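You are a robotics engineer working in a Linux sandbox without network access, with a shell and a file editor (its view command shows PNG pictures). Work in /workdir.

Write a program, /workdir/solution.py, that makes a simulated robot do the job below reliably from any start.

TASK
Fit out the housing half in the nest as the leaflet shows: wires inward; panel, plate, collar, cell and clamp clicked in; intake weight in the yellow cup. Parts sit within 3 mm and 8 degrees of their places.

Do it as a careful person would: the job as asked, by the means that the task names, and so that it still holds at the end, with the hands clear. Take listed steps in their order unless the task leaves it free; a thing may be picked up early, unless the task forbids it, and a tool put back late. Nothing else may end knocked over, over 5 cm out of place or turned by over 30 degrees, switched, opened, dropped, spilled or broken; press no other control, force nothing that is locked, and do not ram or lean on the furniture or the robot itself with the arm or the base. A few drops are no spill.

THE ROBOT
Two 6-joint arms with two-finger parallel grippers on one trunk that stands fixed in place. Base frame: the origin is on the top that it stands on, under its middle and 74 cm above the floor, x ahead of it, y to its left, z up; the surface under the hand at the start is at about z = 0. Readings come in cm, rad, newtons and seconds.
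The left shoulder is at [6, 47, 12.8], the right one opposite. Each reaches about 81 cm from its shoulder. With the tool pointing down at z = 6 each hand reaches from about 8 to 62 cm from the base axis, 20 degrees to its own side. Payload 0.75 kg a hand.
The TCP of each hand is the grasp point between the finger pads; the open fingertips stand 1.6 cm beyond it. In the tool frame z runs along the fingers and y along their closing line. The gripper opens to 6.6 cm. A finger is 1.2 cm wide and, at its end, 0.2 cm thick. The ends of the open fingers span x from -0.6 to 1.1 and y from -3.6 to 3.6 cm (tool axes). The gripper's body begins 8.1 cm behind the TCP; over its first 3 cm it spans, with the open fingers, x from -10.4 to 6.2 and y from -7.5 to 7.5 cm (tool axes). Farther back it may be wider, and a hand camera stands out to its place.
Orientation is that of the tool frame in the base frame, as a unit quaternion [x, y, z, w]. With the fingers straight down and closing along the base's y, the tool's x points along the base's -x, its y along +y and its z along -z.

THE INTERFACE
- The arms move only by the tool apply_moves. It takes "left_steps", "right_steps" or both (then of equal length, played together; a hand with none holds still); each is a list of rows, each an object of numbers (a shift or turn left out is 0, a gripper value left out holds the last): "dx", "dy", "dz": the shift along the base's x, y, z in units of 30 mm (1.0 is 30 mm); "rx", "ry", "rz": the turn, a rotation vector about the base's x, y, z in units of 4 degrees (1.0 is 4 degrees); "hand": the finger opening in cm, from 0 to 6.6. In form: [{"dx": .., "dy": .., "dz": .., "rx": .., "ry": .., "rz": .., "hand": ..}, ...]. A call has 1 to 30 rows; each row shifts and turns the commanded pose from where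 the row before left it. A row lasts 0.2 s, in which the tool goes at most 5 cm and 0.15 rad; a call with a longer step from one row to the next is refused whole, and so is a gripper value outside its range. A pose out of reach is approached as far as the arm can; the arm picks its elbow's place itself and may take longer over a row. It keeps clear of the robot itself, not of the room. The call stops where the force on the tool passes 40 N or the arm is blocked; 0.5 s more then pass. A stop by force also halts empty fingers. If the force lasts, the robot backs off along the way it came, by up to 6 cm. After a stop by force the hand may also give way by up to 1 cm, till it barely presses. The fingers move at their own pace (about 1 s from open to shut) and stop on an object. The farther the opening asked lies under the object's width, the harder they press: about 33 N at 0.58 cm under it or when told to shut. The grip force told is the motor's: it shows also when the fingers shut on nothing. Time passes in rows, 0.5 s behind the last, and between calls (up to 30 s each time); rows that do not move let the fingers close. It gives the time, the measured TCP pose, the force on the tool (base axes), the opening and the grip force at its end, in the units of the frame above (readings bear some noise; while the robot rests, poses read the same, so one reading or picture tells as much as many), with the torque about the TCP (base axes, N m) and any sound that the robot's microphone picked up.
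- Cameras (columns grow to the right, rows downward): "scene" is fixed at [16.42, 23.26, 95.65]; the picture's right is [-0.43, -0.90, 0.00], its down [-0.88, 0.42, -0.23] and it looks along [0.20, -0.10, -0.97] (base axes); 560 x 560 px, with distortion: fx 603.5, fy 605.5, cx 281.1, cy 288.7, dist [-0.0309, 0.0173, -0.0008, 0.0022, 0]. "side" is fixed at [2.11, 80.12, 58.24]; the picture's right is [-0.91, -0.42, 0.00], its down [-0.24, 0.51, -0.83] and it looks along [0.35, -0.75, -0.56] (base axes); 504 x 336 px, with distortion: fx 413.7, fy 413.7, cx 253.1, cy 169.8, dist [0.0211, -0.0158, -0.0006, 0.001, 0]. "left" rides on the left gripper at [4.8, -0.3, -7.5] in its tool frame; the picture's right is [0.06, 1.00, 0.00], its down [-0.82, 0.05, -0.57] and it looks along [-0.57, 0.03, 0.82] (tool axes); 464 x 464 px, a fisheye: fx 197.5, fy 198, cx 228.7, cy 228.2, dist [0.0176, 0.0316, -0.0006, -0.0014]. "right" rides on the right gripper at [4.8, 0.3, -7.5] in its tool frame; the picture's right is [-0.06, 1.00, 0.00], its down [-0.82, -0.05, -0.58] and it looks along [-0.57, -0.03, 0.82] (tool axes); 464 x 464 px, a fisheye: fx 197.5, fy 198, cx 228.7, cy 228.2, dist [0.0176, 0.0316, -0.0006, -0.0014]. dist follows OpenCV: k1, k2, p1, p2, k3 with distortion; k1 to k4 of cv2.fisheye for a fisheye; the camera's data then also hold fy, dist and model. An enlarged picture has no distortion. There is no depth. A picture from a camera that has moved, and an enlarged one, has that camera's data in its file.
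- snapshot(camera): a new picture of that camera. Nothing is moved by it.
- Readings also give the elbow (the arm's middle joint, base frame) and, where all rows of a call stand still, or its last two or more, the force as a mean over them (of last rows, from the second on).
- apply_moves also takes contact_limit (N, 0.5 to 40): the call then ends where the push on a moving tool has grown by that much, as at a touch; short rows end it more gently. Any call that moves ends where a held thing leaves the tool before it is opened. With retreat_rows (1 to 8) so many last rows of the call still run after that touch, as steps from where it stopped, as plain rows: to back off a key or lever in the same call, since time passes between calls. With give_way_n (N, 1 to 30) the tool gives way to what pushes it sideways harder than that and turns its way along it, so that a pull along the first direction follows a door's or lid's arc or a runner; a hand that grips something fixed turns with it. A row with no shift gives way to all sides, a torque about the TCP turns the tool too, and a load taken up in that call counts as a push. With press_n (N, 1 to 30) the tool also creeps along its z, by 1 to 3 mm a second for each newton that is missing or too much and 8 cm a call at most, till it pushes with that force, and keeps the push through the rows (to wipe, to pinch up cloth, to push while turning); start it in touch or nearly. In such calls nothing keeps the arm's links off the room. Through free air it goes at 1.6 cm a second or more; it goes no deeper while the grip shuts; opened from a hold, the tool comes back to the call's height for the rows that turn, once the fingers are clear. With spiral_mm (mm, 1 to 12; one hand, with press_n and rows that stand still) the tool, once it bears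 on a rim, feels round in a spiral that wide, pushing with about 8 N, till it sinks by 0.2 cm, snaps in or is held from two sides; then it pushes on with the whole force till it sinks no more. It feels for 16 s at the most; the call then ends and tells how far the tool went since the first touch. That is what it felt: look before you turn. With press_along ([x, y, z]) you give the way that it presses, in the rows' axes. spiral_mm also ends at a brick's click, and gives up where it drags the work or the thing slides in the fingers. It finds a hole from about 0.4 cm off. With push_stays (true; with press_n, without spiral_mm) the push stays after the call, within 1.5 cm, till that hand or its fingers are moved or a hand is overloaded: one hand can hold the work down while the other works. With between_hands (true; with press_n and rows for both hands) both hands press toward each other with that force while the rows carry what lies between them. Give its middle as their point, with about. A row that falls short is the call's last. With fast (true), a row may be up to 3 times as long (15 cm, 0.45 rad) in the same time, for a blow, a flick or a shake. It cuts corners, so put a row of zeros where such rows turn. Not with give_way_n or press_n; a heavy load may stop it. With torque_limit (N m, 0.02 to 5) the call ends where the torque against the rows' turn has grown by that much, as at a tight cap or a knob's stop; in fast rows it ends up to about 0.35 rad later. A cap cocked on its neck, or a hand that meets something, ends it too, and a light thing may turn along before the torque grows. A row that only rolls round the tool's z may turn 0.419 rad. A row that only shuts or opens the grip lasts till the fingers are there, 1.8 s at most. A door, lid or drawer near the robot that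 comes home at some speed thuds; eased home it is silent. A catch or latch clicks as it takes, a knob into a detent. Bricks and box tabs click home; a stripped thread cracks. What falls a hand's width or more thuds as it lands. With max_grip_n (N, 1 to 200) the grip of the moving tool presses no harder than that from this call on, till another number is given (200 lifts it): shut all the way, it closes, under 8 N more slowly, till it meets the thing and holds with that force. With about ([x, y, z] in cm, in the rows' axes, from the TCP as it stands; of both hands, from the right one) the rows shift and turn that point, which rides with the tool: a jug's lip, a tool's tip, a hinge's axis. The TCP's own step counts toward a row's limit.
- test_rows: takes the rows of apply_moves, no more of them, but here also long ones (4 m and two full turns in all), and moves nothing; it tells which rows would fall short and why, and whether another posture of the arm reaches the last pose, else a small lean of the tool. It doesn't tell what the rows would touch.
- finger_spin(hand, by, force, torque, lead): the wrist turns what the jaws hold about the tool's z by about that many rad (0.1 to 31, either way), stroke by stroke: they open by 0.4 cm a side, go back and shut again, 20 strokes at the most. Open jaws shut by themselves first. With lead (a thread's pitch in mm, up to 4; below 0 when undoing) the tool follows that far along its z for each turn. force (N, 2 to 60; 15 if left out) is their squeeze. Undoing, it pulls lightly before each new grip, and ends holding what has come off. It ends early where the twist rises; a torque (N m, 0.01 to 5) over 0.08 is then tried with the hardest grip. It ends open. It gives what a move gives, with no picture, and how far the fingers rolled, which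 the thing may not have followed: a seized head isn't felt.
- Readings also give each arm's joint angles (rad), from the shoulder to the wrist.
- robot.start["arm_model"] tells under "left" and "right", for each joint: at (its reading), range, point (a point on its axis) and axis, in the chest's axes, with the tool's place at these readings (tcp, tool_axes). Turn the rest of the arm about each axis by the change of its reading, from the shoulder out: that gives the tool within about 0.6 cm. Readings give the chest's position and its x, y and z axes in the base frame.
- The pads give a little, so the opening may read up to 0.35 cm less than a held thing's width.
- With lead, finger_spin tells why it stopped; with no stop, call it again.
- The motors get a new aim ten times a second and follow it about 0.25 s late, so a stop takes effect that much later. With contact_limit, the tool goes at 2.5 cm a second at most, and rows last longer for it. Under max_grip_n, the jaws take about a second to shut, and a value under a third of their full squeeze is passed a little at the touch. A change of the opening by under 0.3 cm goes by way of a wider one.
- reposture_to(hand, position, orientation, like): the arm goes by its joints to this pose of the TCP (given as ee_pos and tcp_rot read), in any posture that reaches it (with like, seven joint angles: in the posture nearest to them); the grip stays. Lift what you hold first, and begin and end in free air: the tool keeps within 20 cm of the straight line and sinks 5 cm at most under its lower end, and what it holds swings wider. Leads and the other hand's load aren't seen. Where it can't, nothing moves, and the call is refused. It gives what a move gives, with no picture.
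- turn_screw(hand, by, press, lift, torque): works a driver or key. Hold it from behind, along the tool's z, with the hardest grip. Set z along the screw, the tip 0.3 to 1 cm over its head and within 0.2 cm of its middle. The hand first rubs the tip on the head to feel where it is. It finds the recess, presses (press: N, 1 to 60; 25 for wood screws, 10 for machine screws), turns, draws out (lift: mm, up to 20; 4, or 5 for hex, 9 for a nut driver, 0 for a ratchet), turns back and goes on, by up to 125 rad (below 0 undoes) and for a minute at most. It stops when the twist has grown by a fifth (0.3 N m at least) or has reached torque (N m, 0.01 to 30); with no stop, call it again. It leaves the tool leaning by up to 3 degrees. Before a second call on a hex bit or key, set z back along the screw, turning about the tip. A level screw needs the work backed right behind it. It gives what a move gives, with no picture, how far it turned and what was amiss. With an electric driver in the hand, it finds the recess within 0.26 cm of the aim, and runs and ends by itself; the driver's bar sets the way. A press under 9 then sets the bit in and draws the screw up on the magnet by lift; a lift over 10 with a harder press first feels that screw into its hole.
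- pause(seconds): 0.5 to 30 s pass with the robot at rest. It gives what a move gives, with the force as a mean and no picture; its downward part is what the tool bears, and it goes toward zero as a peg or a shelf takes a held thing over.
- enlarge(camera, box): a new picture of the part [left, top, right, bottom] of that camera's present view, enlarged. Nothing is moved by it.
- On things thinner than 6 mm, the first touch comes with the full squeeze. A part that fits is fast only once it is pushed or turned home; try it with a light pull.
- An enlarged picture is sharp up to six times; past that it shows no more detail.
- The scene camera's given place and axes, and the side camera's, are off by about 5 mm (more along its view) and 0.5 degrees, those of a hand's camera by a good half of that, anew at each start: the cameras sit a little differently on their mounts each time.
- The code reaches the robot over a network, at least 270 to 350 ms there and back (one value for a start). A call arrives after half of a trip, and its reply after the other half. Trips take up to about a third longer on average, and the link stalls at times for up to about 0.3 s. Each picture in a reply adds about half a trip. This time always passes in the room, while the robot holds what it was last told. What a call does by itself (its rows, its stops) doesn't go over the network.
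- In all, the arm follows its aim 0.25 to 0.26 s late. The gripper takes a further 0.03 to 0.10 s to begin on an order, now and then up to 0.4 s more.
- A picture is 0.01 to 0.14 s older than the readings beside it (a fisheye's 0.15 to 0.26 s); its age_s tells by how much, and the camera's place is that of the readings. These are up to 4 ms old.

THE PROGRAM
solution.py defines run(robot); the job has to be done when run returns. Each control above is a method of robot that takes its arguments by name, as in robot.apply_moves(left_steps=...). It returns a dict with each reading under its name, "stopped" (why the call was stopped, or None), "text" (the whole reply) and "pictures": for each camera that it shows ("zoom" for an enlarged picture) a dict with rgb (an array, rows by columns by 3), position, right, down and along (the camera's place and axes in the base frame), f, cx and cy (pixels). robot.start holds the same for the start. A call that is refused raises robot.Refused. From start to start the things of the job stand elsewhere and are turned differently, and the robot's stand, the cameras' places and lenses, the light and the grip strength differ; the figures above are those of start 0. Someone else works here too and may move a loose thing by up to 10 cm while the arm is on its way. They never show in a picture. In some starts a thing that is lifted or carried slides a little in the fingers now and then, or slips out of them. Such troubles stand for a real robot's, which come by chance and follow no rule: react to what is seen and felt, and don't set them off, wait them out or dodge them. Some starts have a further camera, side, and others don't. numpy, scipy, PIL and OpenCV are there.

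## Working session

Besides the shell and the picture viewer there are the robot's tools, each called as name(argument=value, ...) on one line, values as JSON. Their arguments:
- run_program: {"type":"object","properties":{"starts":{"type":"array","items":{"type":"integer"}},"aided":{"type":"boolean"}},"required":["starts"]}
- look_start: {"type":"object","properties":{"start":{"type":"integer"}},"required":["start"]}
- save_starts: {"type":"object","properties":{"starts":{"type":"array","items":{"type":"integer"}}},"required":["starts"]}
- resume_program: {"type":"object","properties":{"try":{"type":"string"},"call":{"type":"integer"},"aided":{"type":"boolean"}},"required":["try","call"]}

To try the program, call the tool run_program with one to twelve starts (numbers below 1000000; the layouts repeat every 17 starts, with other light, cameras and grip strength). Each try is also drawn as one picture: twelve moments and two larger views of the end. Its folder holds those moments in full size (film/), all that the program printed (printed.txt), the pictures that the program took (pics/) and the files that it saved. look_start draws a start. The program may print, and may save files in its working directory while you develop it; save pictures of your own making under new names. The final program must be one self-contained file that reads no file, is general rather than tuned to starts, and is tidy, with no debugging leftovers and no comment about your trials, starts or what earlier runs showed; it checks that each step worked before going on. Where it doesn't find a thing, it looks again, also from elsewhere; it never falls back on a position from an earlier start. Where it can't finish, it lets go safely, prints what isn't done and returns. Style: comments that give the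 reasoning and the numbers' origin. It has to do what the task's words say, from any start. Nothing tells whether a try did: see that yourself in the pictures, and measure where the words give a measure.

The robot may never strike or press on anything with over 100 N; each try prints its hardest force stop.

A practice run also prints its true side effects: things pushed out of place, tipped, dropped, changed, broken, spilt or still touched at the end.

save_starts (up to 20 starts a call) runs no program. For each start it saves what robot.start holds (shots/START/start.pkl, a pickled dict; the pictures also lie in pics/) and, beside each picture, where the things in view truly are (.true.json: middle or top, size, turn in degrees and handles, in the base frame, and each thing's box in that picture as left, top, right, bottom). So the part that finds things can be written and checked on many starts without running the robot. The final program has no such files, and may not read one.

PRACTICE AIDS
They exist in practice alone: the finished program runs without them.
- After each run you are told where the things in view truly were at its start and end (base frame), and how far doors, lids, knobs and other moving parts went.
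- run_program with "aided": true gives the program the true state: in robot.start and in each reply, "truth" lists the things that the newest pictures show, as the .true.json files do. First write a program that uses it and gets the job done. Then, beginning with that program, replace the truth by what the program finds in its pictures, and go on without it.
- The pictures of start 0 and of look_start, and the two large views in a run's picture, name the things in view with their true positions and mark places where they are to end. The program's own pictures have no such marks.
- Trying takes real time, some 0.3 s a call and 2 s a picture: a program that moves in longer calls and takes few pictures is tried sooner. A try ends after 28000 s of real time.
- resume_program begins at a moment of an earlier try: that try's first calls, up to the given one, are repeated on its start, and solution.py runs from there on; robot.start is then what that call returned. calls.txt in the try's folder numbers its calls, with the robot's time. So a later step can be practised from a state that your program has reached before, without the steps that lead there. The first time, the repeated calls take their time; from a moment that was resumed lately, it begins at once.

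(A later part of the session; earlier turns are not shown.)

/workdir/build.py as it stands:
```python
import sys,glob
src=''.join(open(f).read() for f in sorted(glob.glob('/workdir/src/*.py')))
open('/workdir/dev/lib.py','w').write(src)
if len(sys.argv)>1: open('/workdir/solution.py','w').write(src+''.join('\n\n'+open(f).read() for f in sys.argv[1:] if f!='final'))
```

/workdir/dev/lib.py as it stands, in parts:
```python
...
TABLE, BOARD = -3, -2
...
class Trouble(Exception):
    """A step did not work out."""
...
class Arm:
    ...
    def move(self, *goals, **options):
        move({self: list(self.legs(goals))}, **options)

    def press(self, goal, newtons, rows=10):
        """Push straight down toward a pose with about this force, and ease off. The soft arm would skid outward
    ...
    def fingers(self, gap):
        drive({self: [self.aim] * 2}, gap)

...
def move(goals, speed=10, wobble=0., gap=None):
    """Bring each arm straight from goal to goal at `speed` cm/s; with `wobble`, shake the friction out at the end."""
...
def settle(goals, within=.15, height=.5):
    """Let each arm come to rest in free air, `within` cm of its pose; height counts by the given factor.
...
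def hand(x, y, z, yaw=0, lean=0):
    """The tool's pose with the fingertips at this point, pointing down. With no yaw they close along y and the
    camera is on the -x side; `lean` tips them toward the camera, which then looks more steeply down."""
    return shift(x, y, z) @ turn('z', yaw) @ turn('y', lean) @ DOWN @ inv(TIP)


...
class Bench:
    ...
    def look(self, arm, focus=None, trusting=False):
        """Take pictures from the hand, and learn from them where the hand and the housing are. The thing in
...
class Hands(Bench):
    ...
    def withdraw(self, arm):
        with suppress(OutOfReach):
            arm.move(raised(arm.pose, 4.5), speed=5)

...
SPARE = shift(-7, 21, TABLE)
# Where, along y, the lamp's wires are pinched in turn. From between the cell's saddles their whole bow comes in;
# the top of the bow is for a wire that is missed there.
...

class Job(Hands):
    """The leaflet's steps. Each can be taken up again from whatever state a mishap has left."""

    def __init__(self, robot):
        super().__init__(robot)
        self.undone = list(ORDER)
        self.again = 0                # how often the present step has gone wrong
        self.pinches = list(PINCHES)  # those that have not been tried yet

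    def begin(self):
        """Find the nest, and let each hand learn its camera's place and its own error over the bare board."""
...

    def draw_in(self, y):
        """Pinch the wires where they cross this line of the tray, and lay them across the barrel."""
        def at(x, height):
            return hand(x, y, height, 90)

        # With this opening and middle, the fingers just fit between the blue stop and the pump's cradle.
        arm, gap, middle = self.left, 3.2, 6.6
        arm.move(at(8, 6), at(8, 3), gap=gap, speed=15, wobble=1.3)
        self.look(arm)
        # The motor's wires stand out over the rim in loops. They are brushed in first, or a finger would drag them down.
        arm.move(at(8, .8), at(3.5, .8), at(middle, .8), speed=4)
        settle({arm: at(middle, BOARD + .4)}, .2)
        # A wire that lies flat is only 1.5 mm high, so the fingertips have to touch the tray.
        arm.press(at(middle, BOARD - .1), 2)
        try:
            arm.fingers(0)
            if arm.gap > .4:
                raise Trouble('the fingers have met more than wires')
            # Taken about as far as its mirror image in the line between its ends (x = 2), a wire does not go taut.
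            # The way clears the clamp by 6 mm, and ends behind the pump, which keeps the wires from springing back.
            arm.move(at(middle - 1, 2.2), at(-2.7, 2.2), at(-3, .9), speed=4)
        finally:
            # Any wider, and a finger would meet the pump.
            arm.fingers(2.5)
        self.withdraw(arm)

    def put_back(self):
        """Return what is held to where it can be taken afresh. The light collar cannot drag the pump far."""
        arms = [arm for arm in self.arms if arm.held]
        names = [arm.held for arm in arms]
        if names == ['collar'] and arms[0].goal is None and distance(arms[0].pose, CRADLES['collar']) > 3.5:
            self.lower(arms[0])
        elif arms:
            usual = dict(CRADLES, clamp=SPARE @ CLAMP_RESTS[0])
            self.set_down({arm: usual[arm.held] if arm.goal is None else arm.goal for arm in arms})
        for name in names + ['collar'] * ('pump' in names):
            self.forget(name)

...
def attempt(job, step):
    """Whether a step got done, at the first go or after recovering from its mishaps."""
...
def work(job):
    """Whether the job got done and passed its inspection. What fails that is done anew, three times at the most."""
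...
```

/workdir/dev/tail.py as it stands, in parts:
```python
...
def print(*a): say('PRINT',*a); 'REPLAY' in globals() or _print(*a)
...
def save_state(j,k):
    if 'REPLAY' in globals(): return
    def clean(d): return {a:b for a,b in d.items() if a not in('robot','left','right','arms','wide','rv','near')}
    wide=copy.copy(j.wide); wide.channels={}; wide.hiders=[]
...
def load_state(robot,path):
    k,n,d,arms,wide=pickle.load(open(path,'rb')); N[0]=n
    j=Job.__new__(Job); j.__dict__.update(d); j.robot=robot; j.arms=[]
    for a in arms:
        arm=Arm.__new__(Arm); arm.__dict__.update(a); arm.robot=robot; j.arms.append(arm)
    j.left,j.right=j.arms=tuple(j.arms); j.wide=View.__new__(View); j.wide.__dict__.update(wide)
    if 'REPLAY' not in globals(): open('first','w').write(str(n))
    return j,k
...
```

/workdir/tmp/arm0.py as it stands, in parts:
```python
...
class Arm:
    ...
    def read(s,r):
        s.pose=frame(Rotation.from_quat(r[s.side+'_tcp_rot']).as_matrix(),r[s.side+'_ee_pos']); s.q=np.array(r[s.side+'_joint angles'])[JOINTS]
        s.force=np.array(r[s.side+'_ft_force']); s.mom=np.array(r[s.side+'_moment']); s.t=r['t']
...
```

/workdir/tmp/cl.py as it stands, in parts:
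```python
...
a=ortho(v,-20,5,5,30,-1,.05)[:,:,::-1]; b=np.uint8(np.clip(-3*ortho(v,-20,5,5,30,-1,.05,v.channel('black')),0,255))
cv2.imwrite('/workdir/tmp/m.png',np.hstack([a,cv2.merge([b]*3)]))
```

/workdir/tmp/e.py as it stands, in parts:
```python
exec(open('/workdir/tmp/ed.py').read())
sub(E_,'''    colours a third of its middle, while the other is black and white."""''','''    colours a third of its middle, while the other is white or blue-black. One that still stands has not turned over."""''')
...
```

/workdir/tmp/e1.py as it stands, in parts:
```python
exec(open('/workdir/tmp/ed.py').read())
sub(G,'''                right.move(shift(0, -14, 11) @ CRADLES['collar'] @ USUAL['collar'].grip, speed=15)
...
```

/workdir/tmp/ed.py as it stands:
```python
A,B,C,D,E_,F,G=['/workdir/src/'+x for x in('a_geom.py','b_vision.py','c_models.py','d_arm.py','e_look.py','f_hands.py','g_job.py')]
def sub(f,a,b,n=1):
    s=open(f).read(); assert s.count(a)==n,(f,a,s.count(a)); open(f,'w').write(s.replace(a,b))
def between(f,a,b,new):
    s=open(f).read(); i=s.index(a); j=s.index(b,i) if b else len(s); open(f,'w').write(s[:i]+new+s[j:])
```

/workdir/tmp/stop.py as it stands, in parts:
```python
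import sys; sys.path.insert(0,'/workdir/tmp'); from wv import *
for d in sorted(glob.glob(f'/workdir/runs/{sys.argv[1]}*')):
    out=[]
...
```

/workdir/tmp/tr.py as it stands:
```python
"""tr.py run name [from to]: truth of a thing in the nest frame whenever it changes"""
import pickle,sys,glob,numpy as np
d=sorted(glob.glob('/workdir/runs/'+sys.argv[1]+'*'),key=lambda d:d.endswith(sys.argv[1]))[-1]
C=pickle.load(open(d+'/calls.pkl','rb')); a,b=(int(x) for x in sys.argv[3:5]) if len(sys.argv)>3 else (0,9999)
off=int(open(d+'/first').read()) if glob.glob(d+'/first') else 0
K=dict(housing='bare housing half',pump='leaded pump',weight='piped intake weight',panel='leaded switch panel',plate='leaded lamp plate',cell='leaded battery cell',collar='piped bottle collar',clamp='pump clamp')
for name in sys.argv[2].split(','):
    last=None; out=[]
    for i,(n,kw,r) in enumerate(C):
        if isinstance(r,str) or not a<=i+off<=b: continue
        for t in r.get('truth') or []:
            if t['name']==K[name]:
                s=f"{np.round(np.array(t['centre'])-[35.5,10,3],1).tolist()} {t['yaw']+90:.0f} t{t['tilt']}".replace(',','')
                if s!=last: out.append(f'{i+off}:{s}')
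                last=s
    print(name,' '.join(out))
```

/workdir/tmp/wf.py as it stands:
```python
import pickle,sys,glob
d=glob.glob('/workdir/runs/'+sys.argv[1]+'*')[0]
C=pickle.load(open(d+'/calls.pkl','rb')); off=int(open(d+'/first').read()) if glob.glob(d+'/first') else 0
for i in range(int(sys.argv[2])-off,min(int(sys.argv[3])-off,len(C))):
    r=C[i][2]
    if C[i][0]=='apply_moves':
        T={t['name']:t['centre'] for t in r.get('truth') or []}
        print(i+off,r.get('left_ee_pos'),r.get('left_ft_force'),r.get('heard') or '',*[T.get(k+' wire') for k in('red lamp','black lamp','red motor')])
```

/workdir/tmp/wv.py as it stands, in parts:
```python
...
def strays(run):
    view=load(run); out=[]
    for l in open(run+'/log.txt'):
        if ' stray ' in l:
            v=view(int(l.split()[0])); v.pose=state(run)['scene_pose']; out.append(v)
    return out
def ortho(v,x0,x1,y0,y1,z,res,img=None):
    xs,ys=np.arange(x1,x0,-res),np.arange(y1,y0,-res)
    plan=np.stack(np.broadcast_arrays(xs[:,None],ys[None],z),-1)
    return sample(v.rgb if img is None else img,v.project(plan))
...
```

```bash
cd /workdir && cat > tmp/wsum.sh <<'E'
for d in runs/$1_*; do n=$(grep -m1 'STEP tuck_wires' $d/log.txt | awk '{print $1}'); m=$(grep -m1 'STEP inspect' $d/log.txt | awk '{print $1}'); [ -n "$n" ] && echo -n "${d: -3} $(awk -v m=$m '$1<=m' $d/log.txt | grep ' stray ' | awk '{printf substr($3,1,1)}') " && python3 tmp/tr.py $(basename $d) housing $n $m | cut -c9-200; done
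E
bash tmp/wsum.sh 061; cat > tmp/wv2.py <<'E'
import sys; sys.path.insert(0,'/workdir/tmp'); from wv import *
ims=[]
for d in sorted(glob.glob(f'/workdir/runs/{sys.argv[1]}*')):
    s=strays(d)
    for k in eval(sys.argv[2]):
        im=ortho(s[k],-4.5,10,-10.5,10.5,0,1/19)[:,:,::-1]; im=np.uint8(255*(im/255)**.7).copy()
        cv2.putText(im,d[-3:]+f' {k}',(4,18),0,.6,(0,255,255),2); ims.append(im)
while len(ims)%4: ims.append(0*ims[0])
cv2.imwrite('/workdir/tmp/m.png',np.vstack([np.hstack(ims[i:i+4]) for i in range(0,len(ims),4)]))
E
python3 tmp/wv2.py 061 '[-1]'; cp tmp/m.png tmp/m2.png; python3 tmp/wv2.py '061_start25[035]' '[0,1,2,3]'
```

```text
237 TF 187:[-5.9 0.0 -1.0] 0 t0
248 TF 231:[-6.0 0.1 -1.0] 0 t0 243:[-6.1 0.0 -1.0] -1 t0
249 TF 202:[-6.0 0.0 -1.0] -1 t0
250 TTTT 418:[-6.0 0.1 -1.0] 0 t0
251 TF 207:[-5.8 0.1 -1.0] 0 t0
252 TF 203:[-5.8 0.0 -1.0] 0 t0
253 TF 248:[-5.9 0.1 -1.0] 0 t0
254 TF 232:[-6.1 0.2 -1.0] -1 t0
255 TTTT 203:[-5.9 0.0 -1.0] 0 t0
256 TF 227:[-6.0 0.0 -1.0] 0 t0 240:[-6.1 0.0 -1.0] -1 t0
257 TF 216:[-6.0 0.1 -1.0] 0 t0
258 TF 205:[-5.8 0.0 -1.0] -1 t0 218:[-6.0 -0.1 -1.0] 0 t0Traceback (most recent call last):
  File "/workdir/tmp/wv2.py", line 6, in <module>
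    im=ortho(s[k],-4.5,10,-10.5,10.5,0,1/19)[:,:,::-1]; im=np.uint8(255*(im/255)**.7).copy()
             ~^^^
IndexError: list index out of range
```

View /workdir/tmp/m2.png

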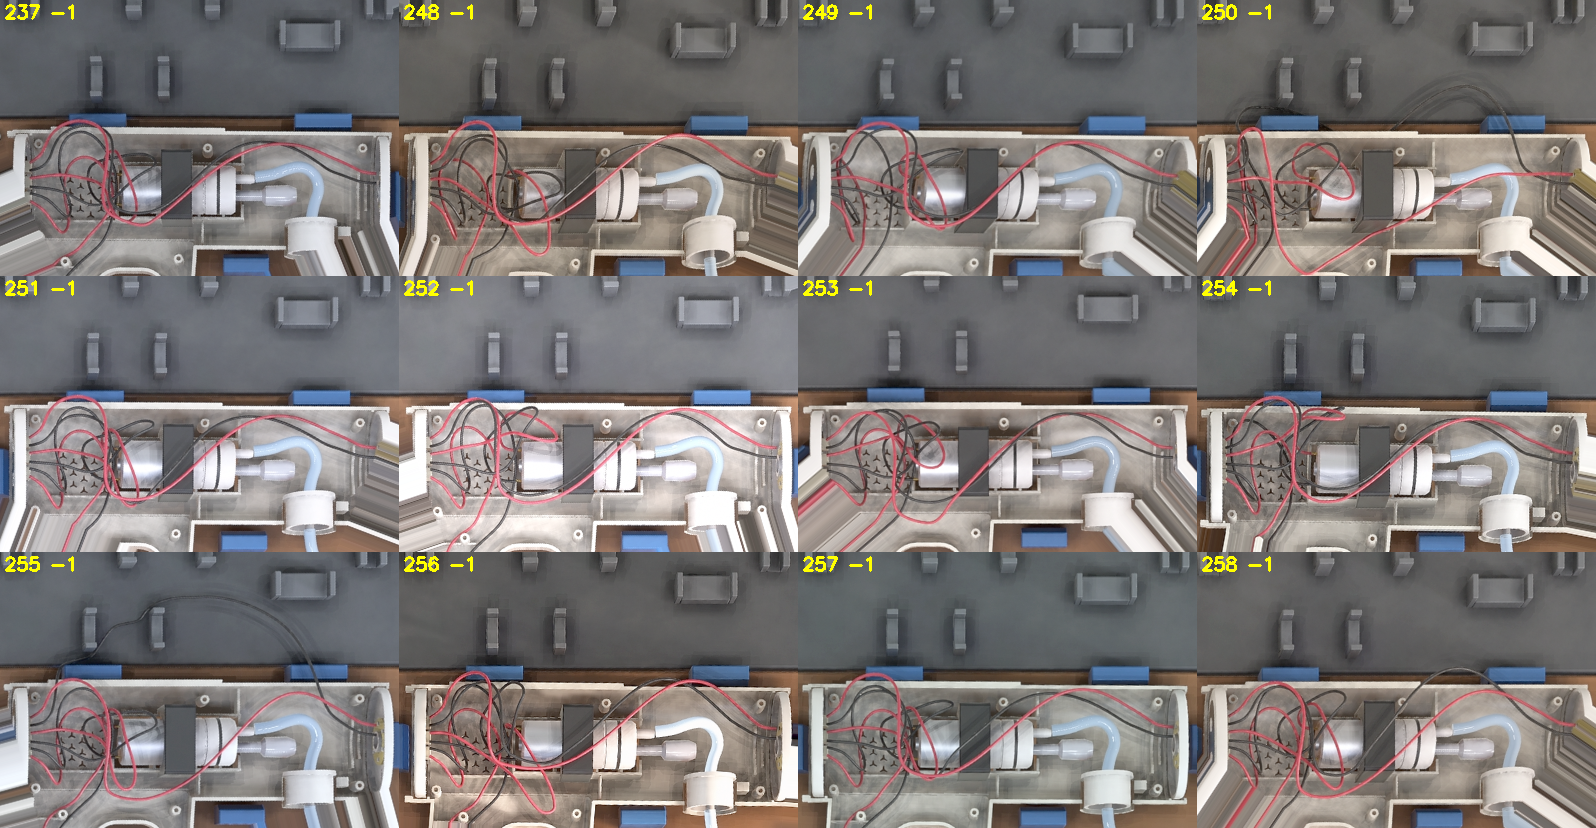

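View /workdir/tmp/m.png

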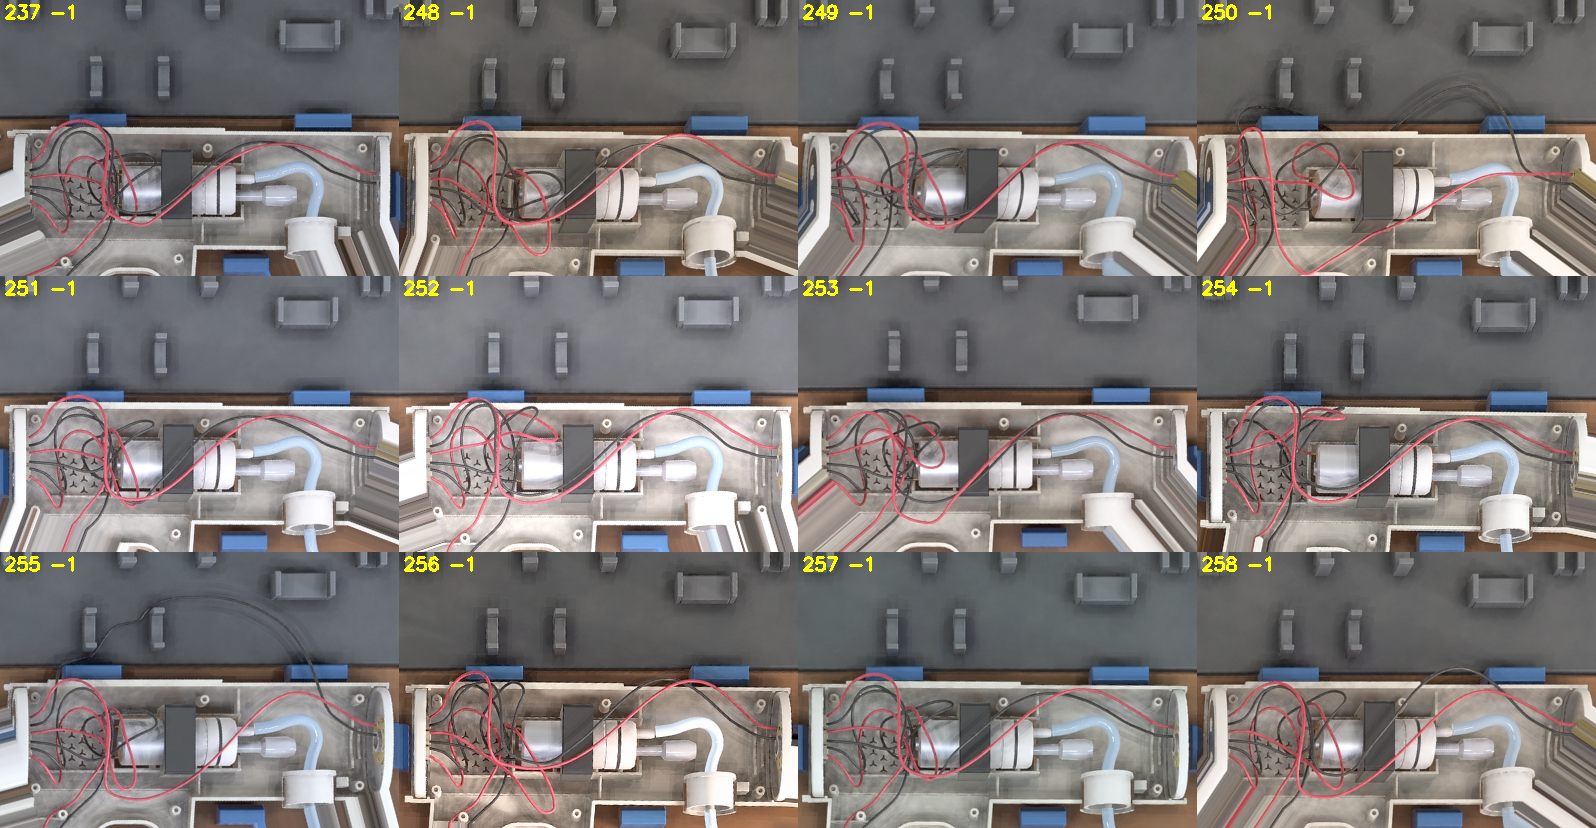

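```bash
cd /workdir && for s in 250 255 248 252 258; do awk '/STEP tuck_wires/{f=1} f' runs/061_start$s/log.txt | grep -E 'press|fingers left 0 ' | cut -c1-90; done; python3 tmp/wf.py 061_start255 208 250 | cut -c1-110 | awk 'NR<=7 || NR>=23';  python3 tmp/wv2.py '061_start25[05]' '[0,1,2,3]'; cp tmp/m.png tmp/m2.png; python3 tmp/wv.py 061 0
```

```text
427 press 2 True off [-0.05  0.01  0.15]
428 fingers left 0 -> 0.0 tip [ 6.59  3.68 -1.94 -0.22  0.1  89.77]
440 press 2 True off [0.09 0.05 0.23]
441 fingers left 0 -> 0.0 tip [ 6.74  3.7  -1.88 -0.29 -0.12 90.24]
453 press 2 True off [-0.05  0.13  0.07]
454 fingers left 0 -> 0.01 tip [ 6.54 -0.52 -2.02  0.07 -0.01 90.05]
466 press 2 True off [0.   0.09 0.05]
467 fingers left 0 -> 0.0 tip [ 6.63  3.78 -2.06 -0.   -0.13 90.03]
212 press 2 True off [-0.04  0.09  0.21]
213 fingers left 0 -> 0.02 tip [ 6.58  3.77 -1.87 -0.04 -0.   89.81]
226 press 2 True off [-0.04  0.06  0.18]
227 fingers left 0 -> 0.0 tip [ 6.66  3.7  -1.91 -0.27 -0.05 90.04]
241 press 2 True off [0.07 0.01 0.17]
242 fingers left 0 -> 0.01 tip [ 6.75 -0.65 -1.93 -0.16  0.29 89.89]
255 press 2 True off [0.03 0.05 0.27]
256 fingers left 0 -> 0.03 tip [ 6.58  3.69 -1.8  -0.01 -0.   90.23]
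240 press 2 True off [-0.09  0.1   0.07]
241 fingers left 0 -> 0.0 tip [ 6.52  3.79 -2.03 -0.03  0.3  90.21]
212 press 2 True off [-0.08  0.06  0.2 ]
213 fingers left 0 -> 0.0 tip [ 6.54  3.72 -1.89 -0.1   0.13 89.89]
215 press 2 True off [0.02 0.06 0.21]
216 fingers left 0 -> 0.0 tip [ 6.64  3.77 -1.89 -0.16  0.13 90.01]
208 [43.76, 13.31, 8.51] [-5.2, 4.2, -2.1]  [40.6, 10.8, 2.5] [40.3, 10.0, 2.5] [37.9, 15.3, 4.1]
210 [41.92, 13.14, 5.83] [-10.0, 9.2, -1.0]  [40.6, 10.8, 2.5] [40.3, 10.0, 2.5] [37.5, 15.2, 4.1]
211 [42.03, 13.11, 2.97] [5.0, -4.4, -1.0]  [40.6, 10.8, 2.5] [40.3, 10.0, 2.5] [37.5, 15.2, 4.1]
212 [42.04, 13.18, 2.87] [-3.2, 3.1, -0.2]  [40.6, 10.8, 2.5] [40.3, 10.0, 2.5] [37.5, 15.2, 4.1]
213 [42.06, 13.17, 2.89] [-7.3, 6.0, 0.0]  [40.6, 10.8, 2.5] [40.3, 10.1, 2.5] [37.5, 15.2, 4.1]
214 [32.62, 13.03, 5.95] [6.6, -6.7, 1.1]  [36.3, 10.6, 4.3] [40.3, 10.1, 2.5] [35.1, 15.1, 3.9]
215 [32.56, 13.04, 5.8] [6.5, -7.9, 0.7]  [36.9, 10.7, 4.2] [40.3, 10.2, 2.5] [35.5, 15.2, 3.8]
234 [43.48, 8.84, 7.44] [16.5, -16.5, 0.5]  [36.0, 11.0, 4.1] [40.3, 10.2, 2.5] [35.3, 15.3, 4.1]
235 [43.39, 8.52, 7.68] [11.2, -10.5, 1.7]  [36.0, 11.0, 4.1] [40.3, 10.2, 2.5] [35.3, 15.3, 4.1]
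237 [41.84, 8.9, 6.19] [-11.8, 11.9, -0.7]  [36.0, 11.0, 4.1] [40.3, 10.2, 2.5] [35.3, 15.3, 4.1]
238 [41.92, 8.98, 3.43] [-4.3, 5.4, -0.9]  [36.0, 11.0, 4.1] [40.2, 10.2, 2.4] [35.3, 15.3, 4.1]
239 [41.8, 8.78, 3.21] [-0.1, -0.1, -1.4]  [36.0, 11.0, 4.1] [40.2, 10.2, 2.3] [35.3, 15.3, 4.1]
240 [42.07, 8.62, 3.35] [2.4, -3.1, -1.0]  [36.0, 11.0, 4.1] [40.2, 10.2, 2.3] [35.3, 15.3, 4.1]
241 [42.08, 8.75, 2.9] [2.9, -3.5, 1.2]  [36.0, 11.0, 4.1] [40.2, 10.2, 2.2] [35.3, 15.3, 4.1]
242 [42.16, 8.7, 2.9] [5.1, -4.1, 0.9]  [36.0, 11.0, 4.1] [40.0, 10.1, 2.2] [35.3, 15.3, 4.1]
243 [32.62, 8.55, 5.99] [6.0, -8.8, 0.9]  [36.0, 11.0, 4.1] [40.2, 10.2, 2.3] [35.3, 15.3, 4.1]
244 [32.6, 8.53, 5.95] [6.3, -8.0, -0.5]  [36.0, 11.0, 4.1] [40.2, 10.2, 2.3] [35.3, 15.2, 4.1]
245 [32.66, 8.6, 9.86] [0.1, -0.8, -6.9]  [35.9, 11.0, 4.1] [40.2, 10.2, 2.3] [35.4, 15.2, 4.1]
246 [32.79, 8.42, 13.27] [-0.2, -0.1, -7.8]  [35.9, 11.0, 4.1] [40.2, 10.2, 2.3] [35.4, 15.2, 4.1]
247 [15.67, 63.39, 30.59] [-2.2, -4.2, -7.9]  None None None
249 [43.56, 13.3, 7.46] [14.7, -13.2, -1.7]  [35.9, 11.0, 4.1] [40.2, 10.2, 2.3] [35.4, 15.2, 4.1]
```

View /workdir/tmp/m2.png

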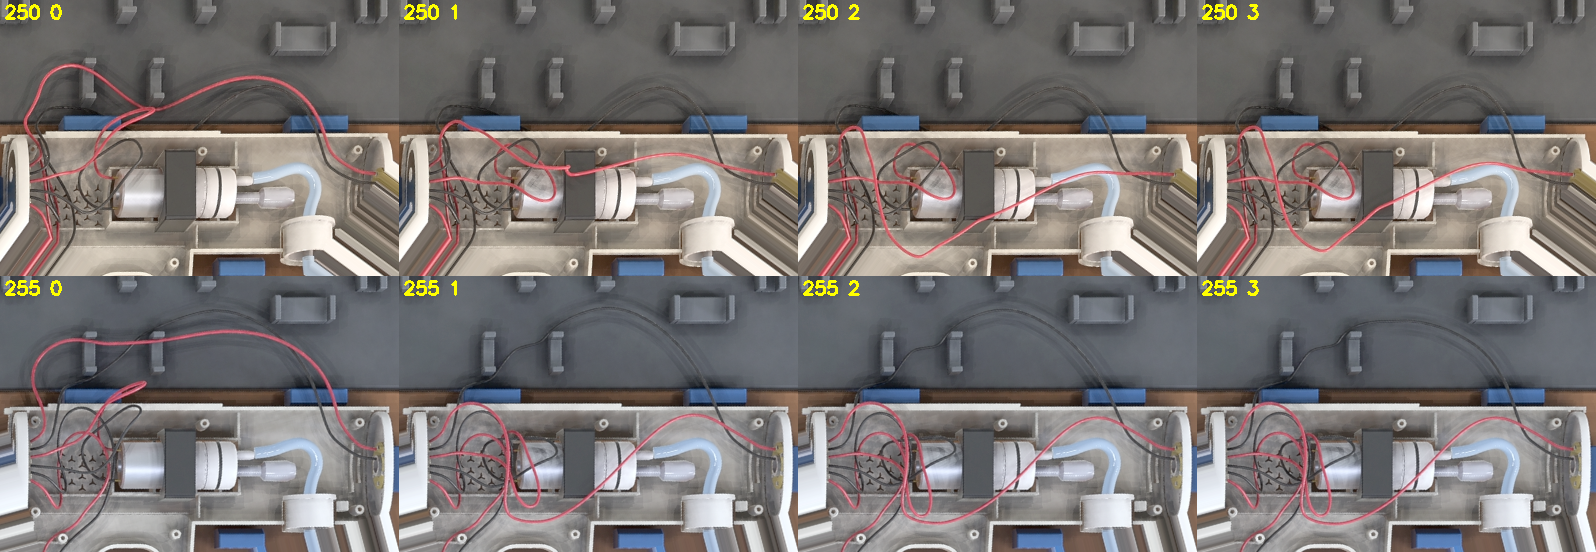

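View /workdir/tmp/m.png

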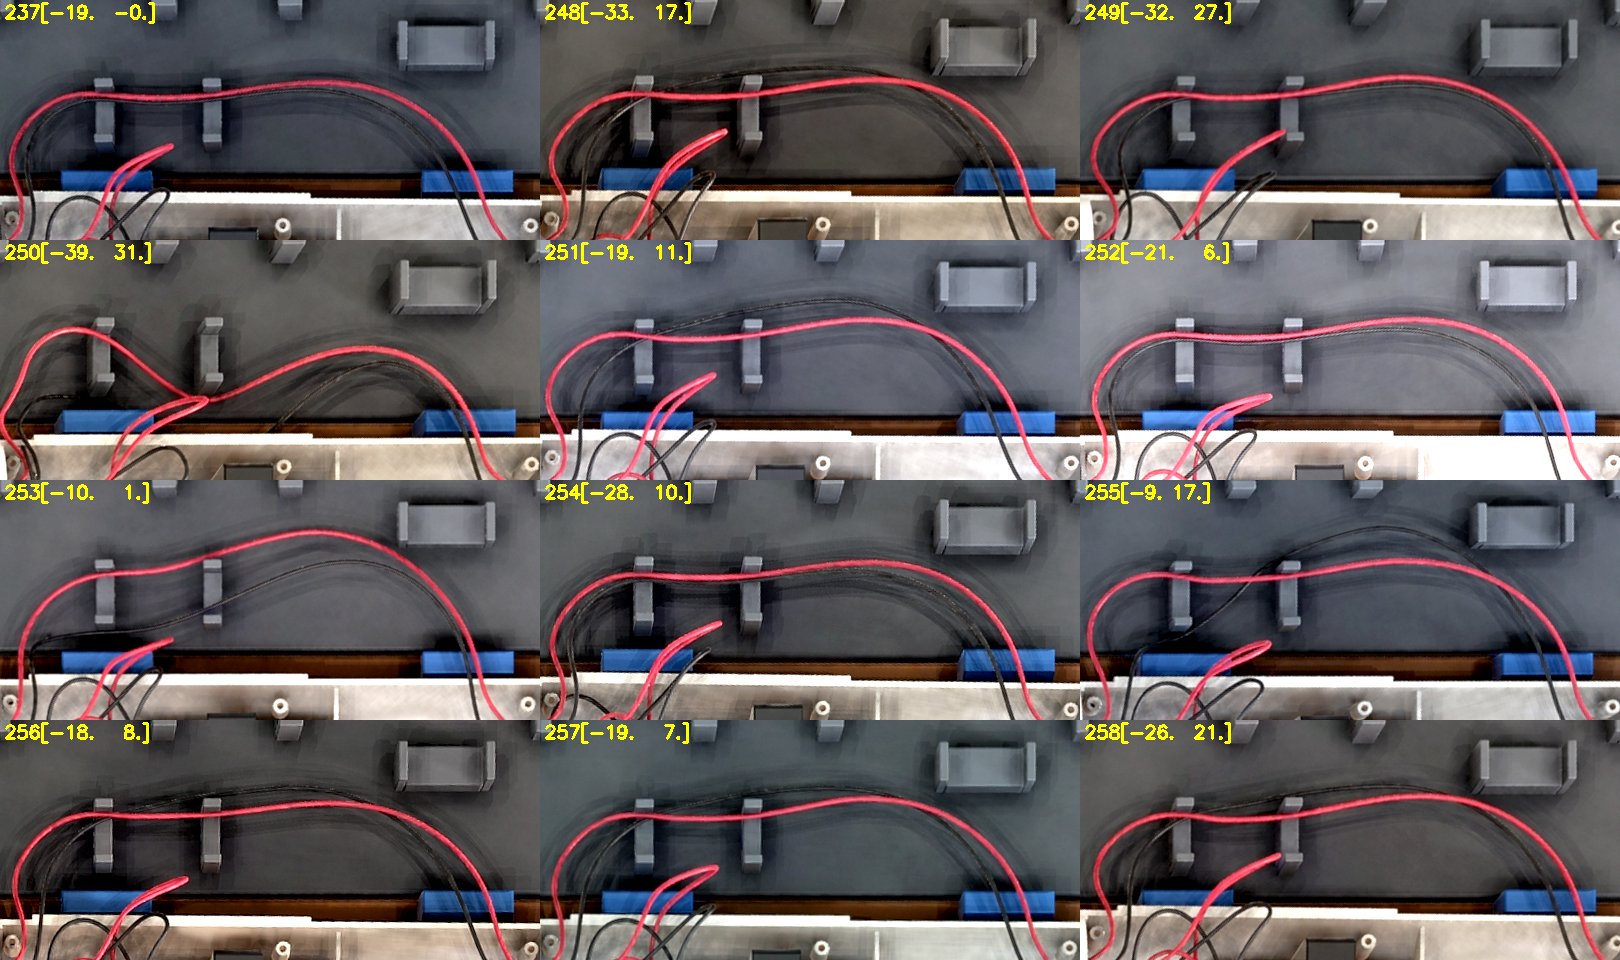

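```bash
cd /workdir && rm -rf src_v12 && cp -r src src_v12 && cat > tmp/e1.py <<'E'
exec(open('/workdir/tmp/ed.py').read())
between(G,'# Where, along y, the lamp','\n\nclass Job','''# The lamp's wires are pinched on a line of the tray (y), with the fingers as far open as the stops and cradles round
# that middle (x) allow. They are drawn to an end (x) near their mirror image in the line between their ends, x = 2,
# where they do not yet go taut.
Pinch = namedtuple('Pinch', 'y middle gap end')
# From between the cell's saddles their whole bow comes in. A wire that lies flat there escapes the fingertips, and is
# taken where a saddle or the housing's rim holds it up; the next pass then combs the rest of it in.
BETWEEN = Pinch(3.7, 6.6, 3.2, -3)
PINCHES = BETWEEN, Pinch(1.1, 6.9, 4.6, -3.9), BETWEEN, Pinch(-2.8, 6.9, 4.6, -2.5), BETWEEN
''')
sub(G,'# those that have not been tried yet','# those that are still to be tried')
between(G,'    def draw_in(self, y):','    def put_back(self):','''    def draw_in(self, pinch):
        """Pinch the wires on the tray, and lay them across the barrel."""
        def at(x, height):
            return hand(x, pinch.y, height, 90)

        arm = self.left
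        arm.move(at(8, 6), at(8, 3), gap=pinch.gap, speed=15, wobble=1.3)
        self.look(arm)
        if pinch is BETWEEN:
            # Here the motor's wires loop out over the rim. They are brushed in first, or a finger would drag them down.
            arm.move(at(8, .8), at(3.5, .8), speed=4)
        arm.move(at(pinch.middle, .8), speed=4)
        settle({arm: at(pinch.middle, BOARD + .4)}, .2)
        # The wires may hang very low, so the fingertips touch the tray.
        arm.press(at(pinch.middle, BOARD - .1), 2)
        try:
            arm.fingers(0)
            if arm.gap > .4:
                raise Trouble('the fingers have met more than wires')
            # The way clears the clamp by 6 mm, and ends behind the pump, which keeps the wires from springing back.
            arm.move(at(pinch.middle - 1, 2.2), at(pinch.end + .3, 2.2), at(pinch.end, .9), speed=4)
        finally:
            # Any wider, and a finger would meet the pump.
            arm.fingers(max(2.5, arm.gap + .5))
        self.withdraw(arm)

''')
E
python3 tmp/e1.py; cat > tmp/main.py <<'E'
def main(robot):
    j,k=load_state(robot,'/workdir/runs/061_start255/state_203.pkl' if robot.start['t']<800 else '/workdir/runs/061_start250/state_418.pkl'); j.pinches=list(PINCHES)
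    j.undone=['wires']; Job.begin=lambda j:None
    print(work(j)); attempt(j,Job.finish)
E
python3 build.py dev/tail.py tmp/main.py && awk 'length>125' dev/lib.py; ls runs/061_start255/state_203.pkl runs/061_start250/state_418.pkl; sed -i "s/if a not in('robot',/if a not in('pinches','robot',/" dev/tail.py;  python3 build.py dev/tail.py tmp/main.py
```

```text
runs/061_start250/state_418.pkl
runs/061_start255/state_203.pkl
```

resume_program(try="061_start255", call=203, aided=true)

```text
start 255: the program ran to its end; ended at 597 s after 22 calls; force stops 0; side effects: none; picture: runs/062_start255/film.png
truly, at the start (base frame, cm): bare housing half middle [39.2, 32.5, 0.8], turned -82.0 degrees; leaded pump middle [46.7, 9.7, 3.0], turned -90.0 degrees; piped intake weight middle [40.7, -3.6, 1.7], turned 90.0 degrees; leaded switch panel middle [46.7, 19.4, 3.0], turned -90.0 degrees; leaded lamp plate middle [46.7, 0.5, 3.0], turned -90.0 degrees; leaded battery cell middle [41.7, 13.8, 2.5], turned -180.0 degrees; piped bottle collar middle [44.3, 4.2, 3.0], turned -90.0 degrees; pump clamp middle [19.4, 30.8, 1.3], turned -78.0 degrees; crank case middle [35.5, -13.5, 3.6], turned -90.0 degrees; diaphragm holder middle [27.0, -16.5, 0.7], turned -90.0 degrees; short intake tube middle [41.2, 1.4, 2.0]; large motor middle [44.0, -13.5, 3.2], turned -90.0 degrees; wobble plate middle [37.0, -21.5, 0.9], turned -90.0 degrees; red cell wire middle [43.4, 12.2, 1.7]; short feed tube middle [46.9, 5.0, 3.3]; black motor wire middle [48.7, 16.5, 2.2]
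truly, at the end (base frame, cm): bare housing half middle [29.6, 10.0, 2.0], turned -90.0 degrees; leaded pump middle [35.6, 9.7, 3.0], turned -90.0 degrees; piped intake weight middle [29.6, -3.7, 1.7], turned 90.0 degrees; leaded switch panel middle [35.6, 19.3, 3.0], turned -90.0 degrees; leaded lamp plate middle [35.6, 0.4, 3.0], turned -90.0 degrees; leaded battery cell middle [25.7, 18.2, 2.5], turned -90.0 degrees; piped bottle collar middle [33.1, 4.2, 3.0], turned -89.0 degrees; pump clamp middle [35.6, 11.3, 3.4], turned -90.0 degrees; diaphragm holder middle [27.0, -16.5, 0.7], turned -90.0 degrees; wobble plate middle [37.0, -21.5, 0.9], turned -90.0 degrees; crank case middle [35.5, -13.5, 3.6], turned -90.0 degrees; brass cam middle [45.0, -21.5, 0.6], turned -90.0 degrees; valve plate middle [44.5, -43.5, 0.6], turned -90.0 degrees; large motor middle [44.0, -13.5, 3.2], turned -90.0 degrees; short intake tube middle [30.1, 1.4, 2.0]
faults []
True
```

resume_program(try="061_start250", call=418, aided=true)

```text
start 250: the program ran to its end; ended at 1404 s after 102 calls; force stops 0; side effects: none; picture: runs/063_start250/film.png
truly, at the start (base frame, cm): bare housing half middle [40.9, 35.4, 0.8], turned -66.0 degrees; leaded pump middle [46.7, 9.7, 3.0], turned -90.0 degrees; piped intake weight middle [40.7, -3.6, 1.7], turned 90.0 degrees; leaded switch panel middle [46.7, 19.4, 3.0], turned -90.0 degrees; leaded lamp plate middle [46.7, 0.5, 3.0], turned -90.0 degrees; leaded battery cell middle [41.7, 13.8, 2.5], turned -180.0 degrees; piped bottle collar middle [44.3, 4.2, 3.0], turned -90.0 degrees; pump clamp middle [14.6, 17.2, 1.3], turned -116.0 degrees; short intake tube middle [41.2, 1.4, 2.0]; crank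 case middle [35.5, -13.5, 3.6], turned -90.0 degrees; diaphragm holder middle [27.0, -16.5, 0.7], turned -90.0 degrees; black motor wire middle [48.7, 16.5, 2.2]; red motor wire middle [49.8, 16.6, 2.0]; large motor middle [44.0, -13.5, 3.2], turned -90.0 degrees; short feed tube middle [46.9, 5.0, 3.3]; red cell wire middle [43.4, 12.2, 1.7]
truly, at the end (base frame, cm): bare housing half middle [29.6, 10.0, 2.0], turned -91.0 degrees; leaded pump middle [35.5, 9.7, 3.0], turned -91.0 degrees; piped intake weight middle [29.6, -3.7, 1.7], turned 91.0 degrees; leaded switch panel middle [35.6, 19.3, 3.0], turned -90.0 degrees; leaded lamp plate middle [35.4, 0.4, 3.0], turned -90.0 degrees; leaded battery cell middle [25.7, 18.3, 2.6], turned -90.0 degrees; piped bottle collar middle [33.0, 4.2, 3.0], turned -90.0 degrees; pump clamp middle [35.5, 11.3, 3.4], turned -90.0 degrees; diaphragm holder middle [27.0, -16.5, 0.7], turned -90.0 degrees; wobble plate middle [37.0, -21.5, 0.9], turned -90.0 degrees; crank case middle [35.5, -13.5, 3.6], turned -90.0 degrees; brass cam middle [45.0, -21.5, 0.6], turned -90.0 degrees; large motor middle [44.0, -13.5, 3.2], turned -90.0 degrees; valve plate middle [44.5, -43.5, 0.6], turned -90.0 degrees; pump head middle [44.5, -52.5, 1.2], turned -90.0 degrees; short intake tube middle [30.1, 1.4, 2.0]
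tuck_wires: the fingers have met more than wires
faults ['housing']
faults ['wires']
faults []
True
```

```bash
cd /workdir && grep -v ' fit ' runs/063_start250/log.txt | tail -60; ls runs | tail -5; ls runs/063_start250
```

```text
418 STEP <lambda>
418 STEP tuck_wires
421 stray True
427 settle 1 [ 0.    0.17 -0.05]
428 press 2 True off [-0.04  0.03  0.19]
429 fingers left 0 -> 0.03 tip [ 6.59  3.71 -1.91 -0.13  0.02 89.82]
431 fingers left 2.5 -> 2.49 tip [-2.69  3.58  1.18 -0.54  0.17 89.8 ]
435 stray True
440 settle 1 [0.06 0.16 0.14]
441 press 2 True off [-0.17  0.09  0.03]
442 fingers left 0 -> 2.62 tip [ 6.38  1.22 -2.07  0.62 -0.59 90.39]
443 fingers left 3.12 -> 3.12 tip [ 6.62  1.06 -2.05 -0.03  0.02 89.87]
443 PRINT tuck_wires: the fingers have met more than wires
447 stray True
454 settle 2 [ 0.07 -0.1   0.04]
455 press 2 True off [0.04 0.12 0.12]
456 fingers left 0 -> 0.01 tip [ 6.67  3.78 -2.   -0.29  0.29 90.  ]
458 fingers left 2.5 -> 2.5 tip [-2.65  3.64  1.04 -0.37  0.09 89.75]
462 stray True
468 settle 2 [-0.06  0.06  0.17]
469 press 2 True off [0.04 0.05 0.36]
470 fingers left 0 -> 0.01 tip [ 6.89 -2.82 -1.73 -0.15  0.14 90.14]
472 fingers left 2.5 -> 2.5 tip [-2.26 -2.77  1.06 -0.1   0.05 89.77]
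476 stray False
476 STEP inspect
480 stray False
480 PRINT faults ['housing']
480 STEP seat_housing
485 settle 1 [-0.02 -0.03  0.04]
487 settle 1 [ 0.02 -0.04  0.09]
488 fingers left 0 -> 1.42 tip [-7.31  1.08 -0.93  0.15 -0.57 -2.04]
492 settle 1 [ 0.06 -0.01  0.08]
494 fingers left 3.5 -> 3.52 tip [-7.46  1.2  -0.9  -0.51 -0.46 -2.95]
496 STEP inspect
502 stray True
502 PRINT faults ['wires']
502 STEP tuck_wires
503 stray True
509 settle 1 [-0.08  0.09 -0.25]
510 press 2 False off [ 0.   -0.04  0.13]
511 fingers left 0 -> 0.0 tip [ 6.54  3.57 -1.94 -0.07  0.14 90.03]
513 fingers left 2.5 -> 2.49 tip [-2.57  3.68  1.12 -0.36  0.03 89.85]
514 STEP inspect
520 stray False
520 PRINT faults []
520 PRINT True
520 STEP finish
061_start256
061_start257
061_start258
062_start255
063_start250
calls.pkl
calls.txt
film
film.png
first
log.txt
pics
printed.txt
solution.py
state_476.pkl
state_514.pkl
```

```bash
cd /workdir && grep -n "Pinch\|PINCHES\|def tuck_wires\|def draw_in\|def wires_out" src/*.py; sed -n '/def tuck_wires/,/^    def [a-ce-z]/p' src/g_job.py
```

```text
src/e_look.py:334:    def wires_out(self):
src/g_job.py:9:Pinch = namedtuple('Pinch', 'y middle gap end')
src/g_job.py:12:BETWEEN = Pinch(3.7, 6.6, 3.2, -3)
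src/g_job.py:13:PINCHES = BETWEEN, Pinch(1.1, 6.9, 4.6, -3.9), BETWEEN, Pinch(-2.8, 6.9, 4.6, -2.5), BETWEEN
src/g_job.py:23:        self.pinches = list(PINCHES)  # those that are still to be tried
src/g_job.py:289:    def tuck_wires(self):
src/g_job.py:294:    def draw_in(self, pinch):
src/g_job.py:295:        """Pinch the wires on the tray, and lay them across the barrel."""
    def tuck_wires(self):
        """Slack that has stayed on the tray is drawn into the housing, where it stays as it is laid."""
        while self.pinches and self.wires_out():
            self.draw_in(self.pinches.pop(0))

    def draw_in(self, pinch):
        """Pinch the wires on the tray, and lay them across the barrel."""
        def at(x, height):
            return hand(x, pinch.y, height, 90)

        arm = self.left
        arm.move(at(8, 6), at(8, 3), gap=pinch.gap, speed=15, wobble=1.3)
        self.look(arm)
        if pinch is BETWEEN:
            # Here the motor's wires loop out over the rim. They are brushed in first, or a finger would drag them down.
            arm.move(at(8, .8), at(3.5, .8), speed=4)
        arm.move(at(pinch.middle, .8), speed=4)
        settle({arm: at(pinch.middle, BOARD + .4)}, .2)
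        # The wires may hang very low, so the fingertips touch the tray.
        arm.press(at(pinch.middle, BOARD - .1), 2)
        try:
            arm.fingers(0)
            if arm.gap > .4:
                raise Trouble('the fingers have met more than wires')
            # The way clears the clamp by 6 mm, and ends behind the pump, which keeps the wires from springing back.
            arm.move(at(pinch.middle - 1, 2.2), at(pinch.end + .3, 2.2), at(pinch.end, .9), speed=4)
        finally:
            # Any wider, and a finger would meet the pump.
            arm.fingers(max(2.5, arm.gap + .5))
        self.withdraw(arm)

    def put_back(self):
```

```bash
cd /workdir && python3 tmp/tr.py 063 housing 418 520 | tail -40; cat runs/063_start250/calls.txt | sed -n '419,450p' | cut -c1-160; cat tmp/wf.py
```

```text
housing 418:[-6.0 0.1 -1.0] 0 t0 470:[-5.9 0.0 -1.0] 1 t0 488:[-5.9 -0.1 -1.0] 1 t0 489:[-5.9 0.0 -1.0] 1 t0 490:[-6.0 0.1 -0.8] 0 t0 492:[-6.0 0.0 -0.7] 0 t1 493:[-6.0 0.0 -1.0] 0 t0 511:[-5.9 0.0 -1.0] -1 t0
419 1117.4 s apply_moves
420 1123.1 s apply_moves
421 1123.5 s enlarge
422 1130.7 s apply_moves
423 1134.3 s apply_moves
424 1134.7 s snapshot
425 1138.0 s apply_moves
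426 1139.7 s apply_moves
427 1144.9 s apply_moves
428 1148.6 s apply_moves
429 1150.5 s apply_moves
430 1155.2 s apply_moves
431 1156.8 s apply_moves
432 1158.7 s apply_moves
433 1160.2 s apply_moves
434 1165.9 s apply_moves
435 1166.3 s enlarge
436 1173.5 s apply_moves
437 1177.4 s apply_moves
438 1177.7 s snapshot
439 1179.8 s apply_moves
440 1185.1 s apply_moves
441 1188.8 s apply_moves
442 1194.9 s apply_moves
443 1196.3 s apply_moves
444 1198.2 s apply_moves
445 1200.1 s apply_moves
446 1205.8 s apply_moves
447 1206.2 s enlarge
448 1213.3 s apply_moves
449 1217.0 s apply_moves
450 1217.3 s snapshot
import pickle,sys,glob
d=glob.glob('/workdir/runs/'+sys.argv[1]+'*')[0]
C=pickle.load(open(d+'/calls.pkl','rb')); off=int(open(d+'/first').read()) if glob.glob(d+'/first') else 0
for i in range(int(sys.argv[2])-off,min(int(sys.argv[3])-off,len(C))):
    r=C[i][2]
    if C[i][0]=='apply_moves':
        T={t['name']:t['centre'] for t in r.get('truth') or []}
        print(i+off,r.get('left_ee_pos'),r.get('left_ft_force'),r.get('heard') or '',*[T.get(k+' wire') for k in('red lamp','black lamp','red motor')])
```

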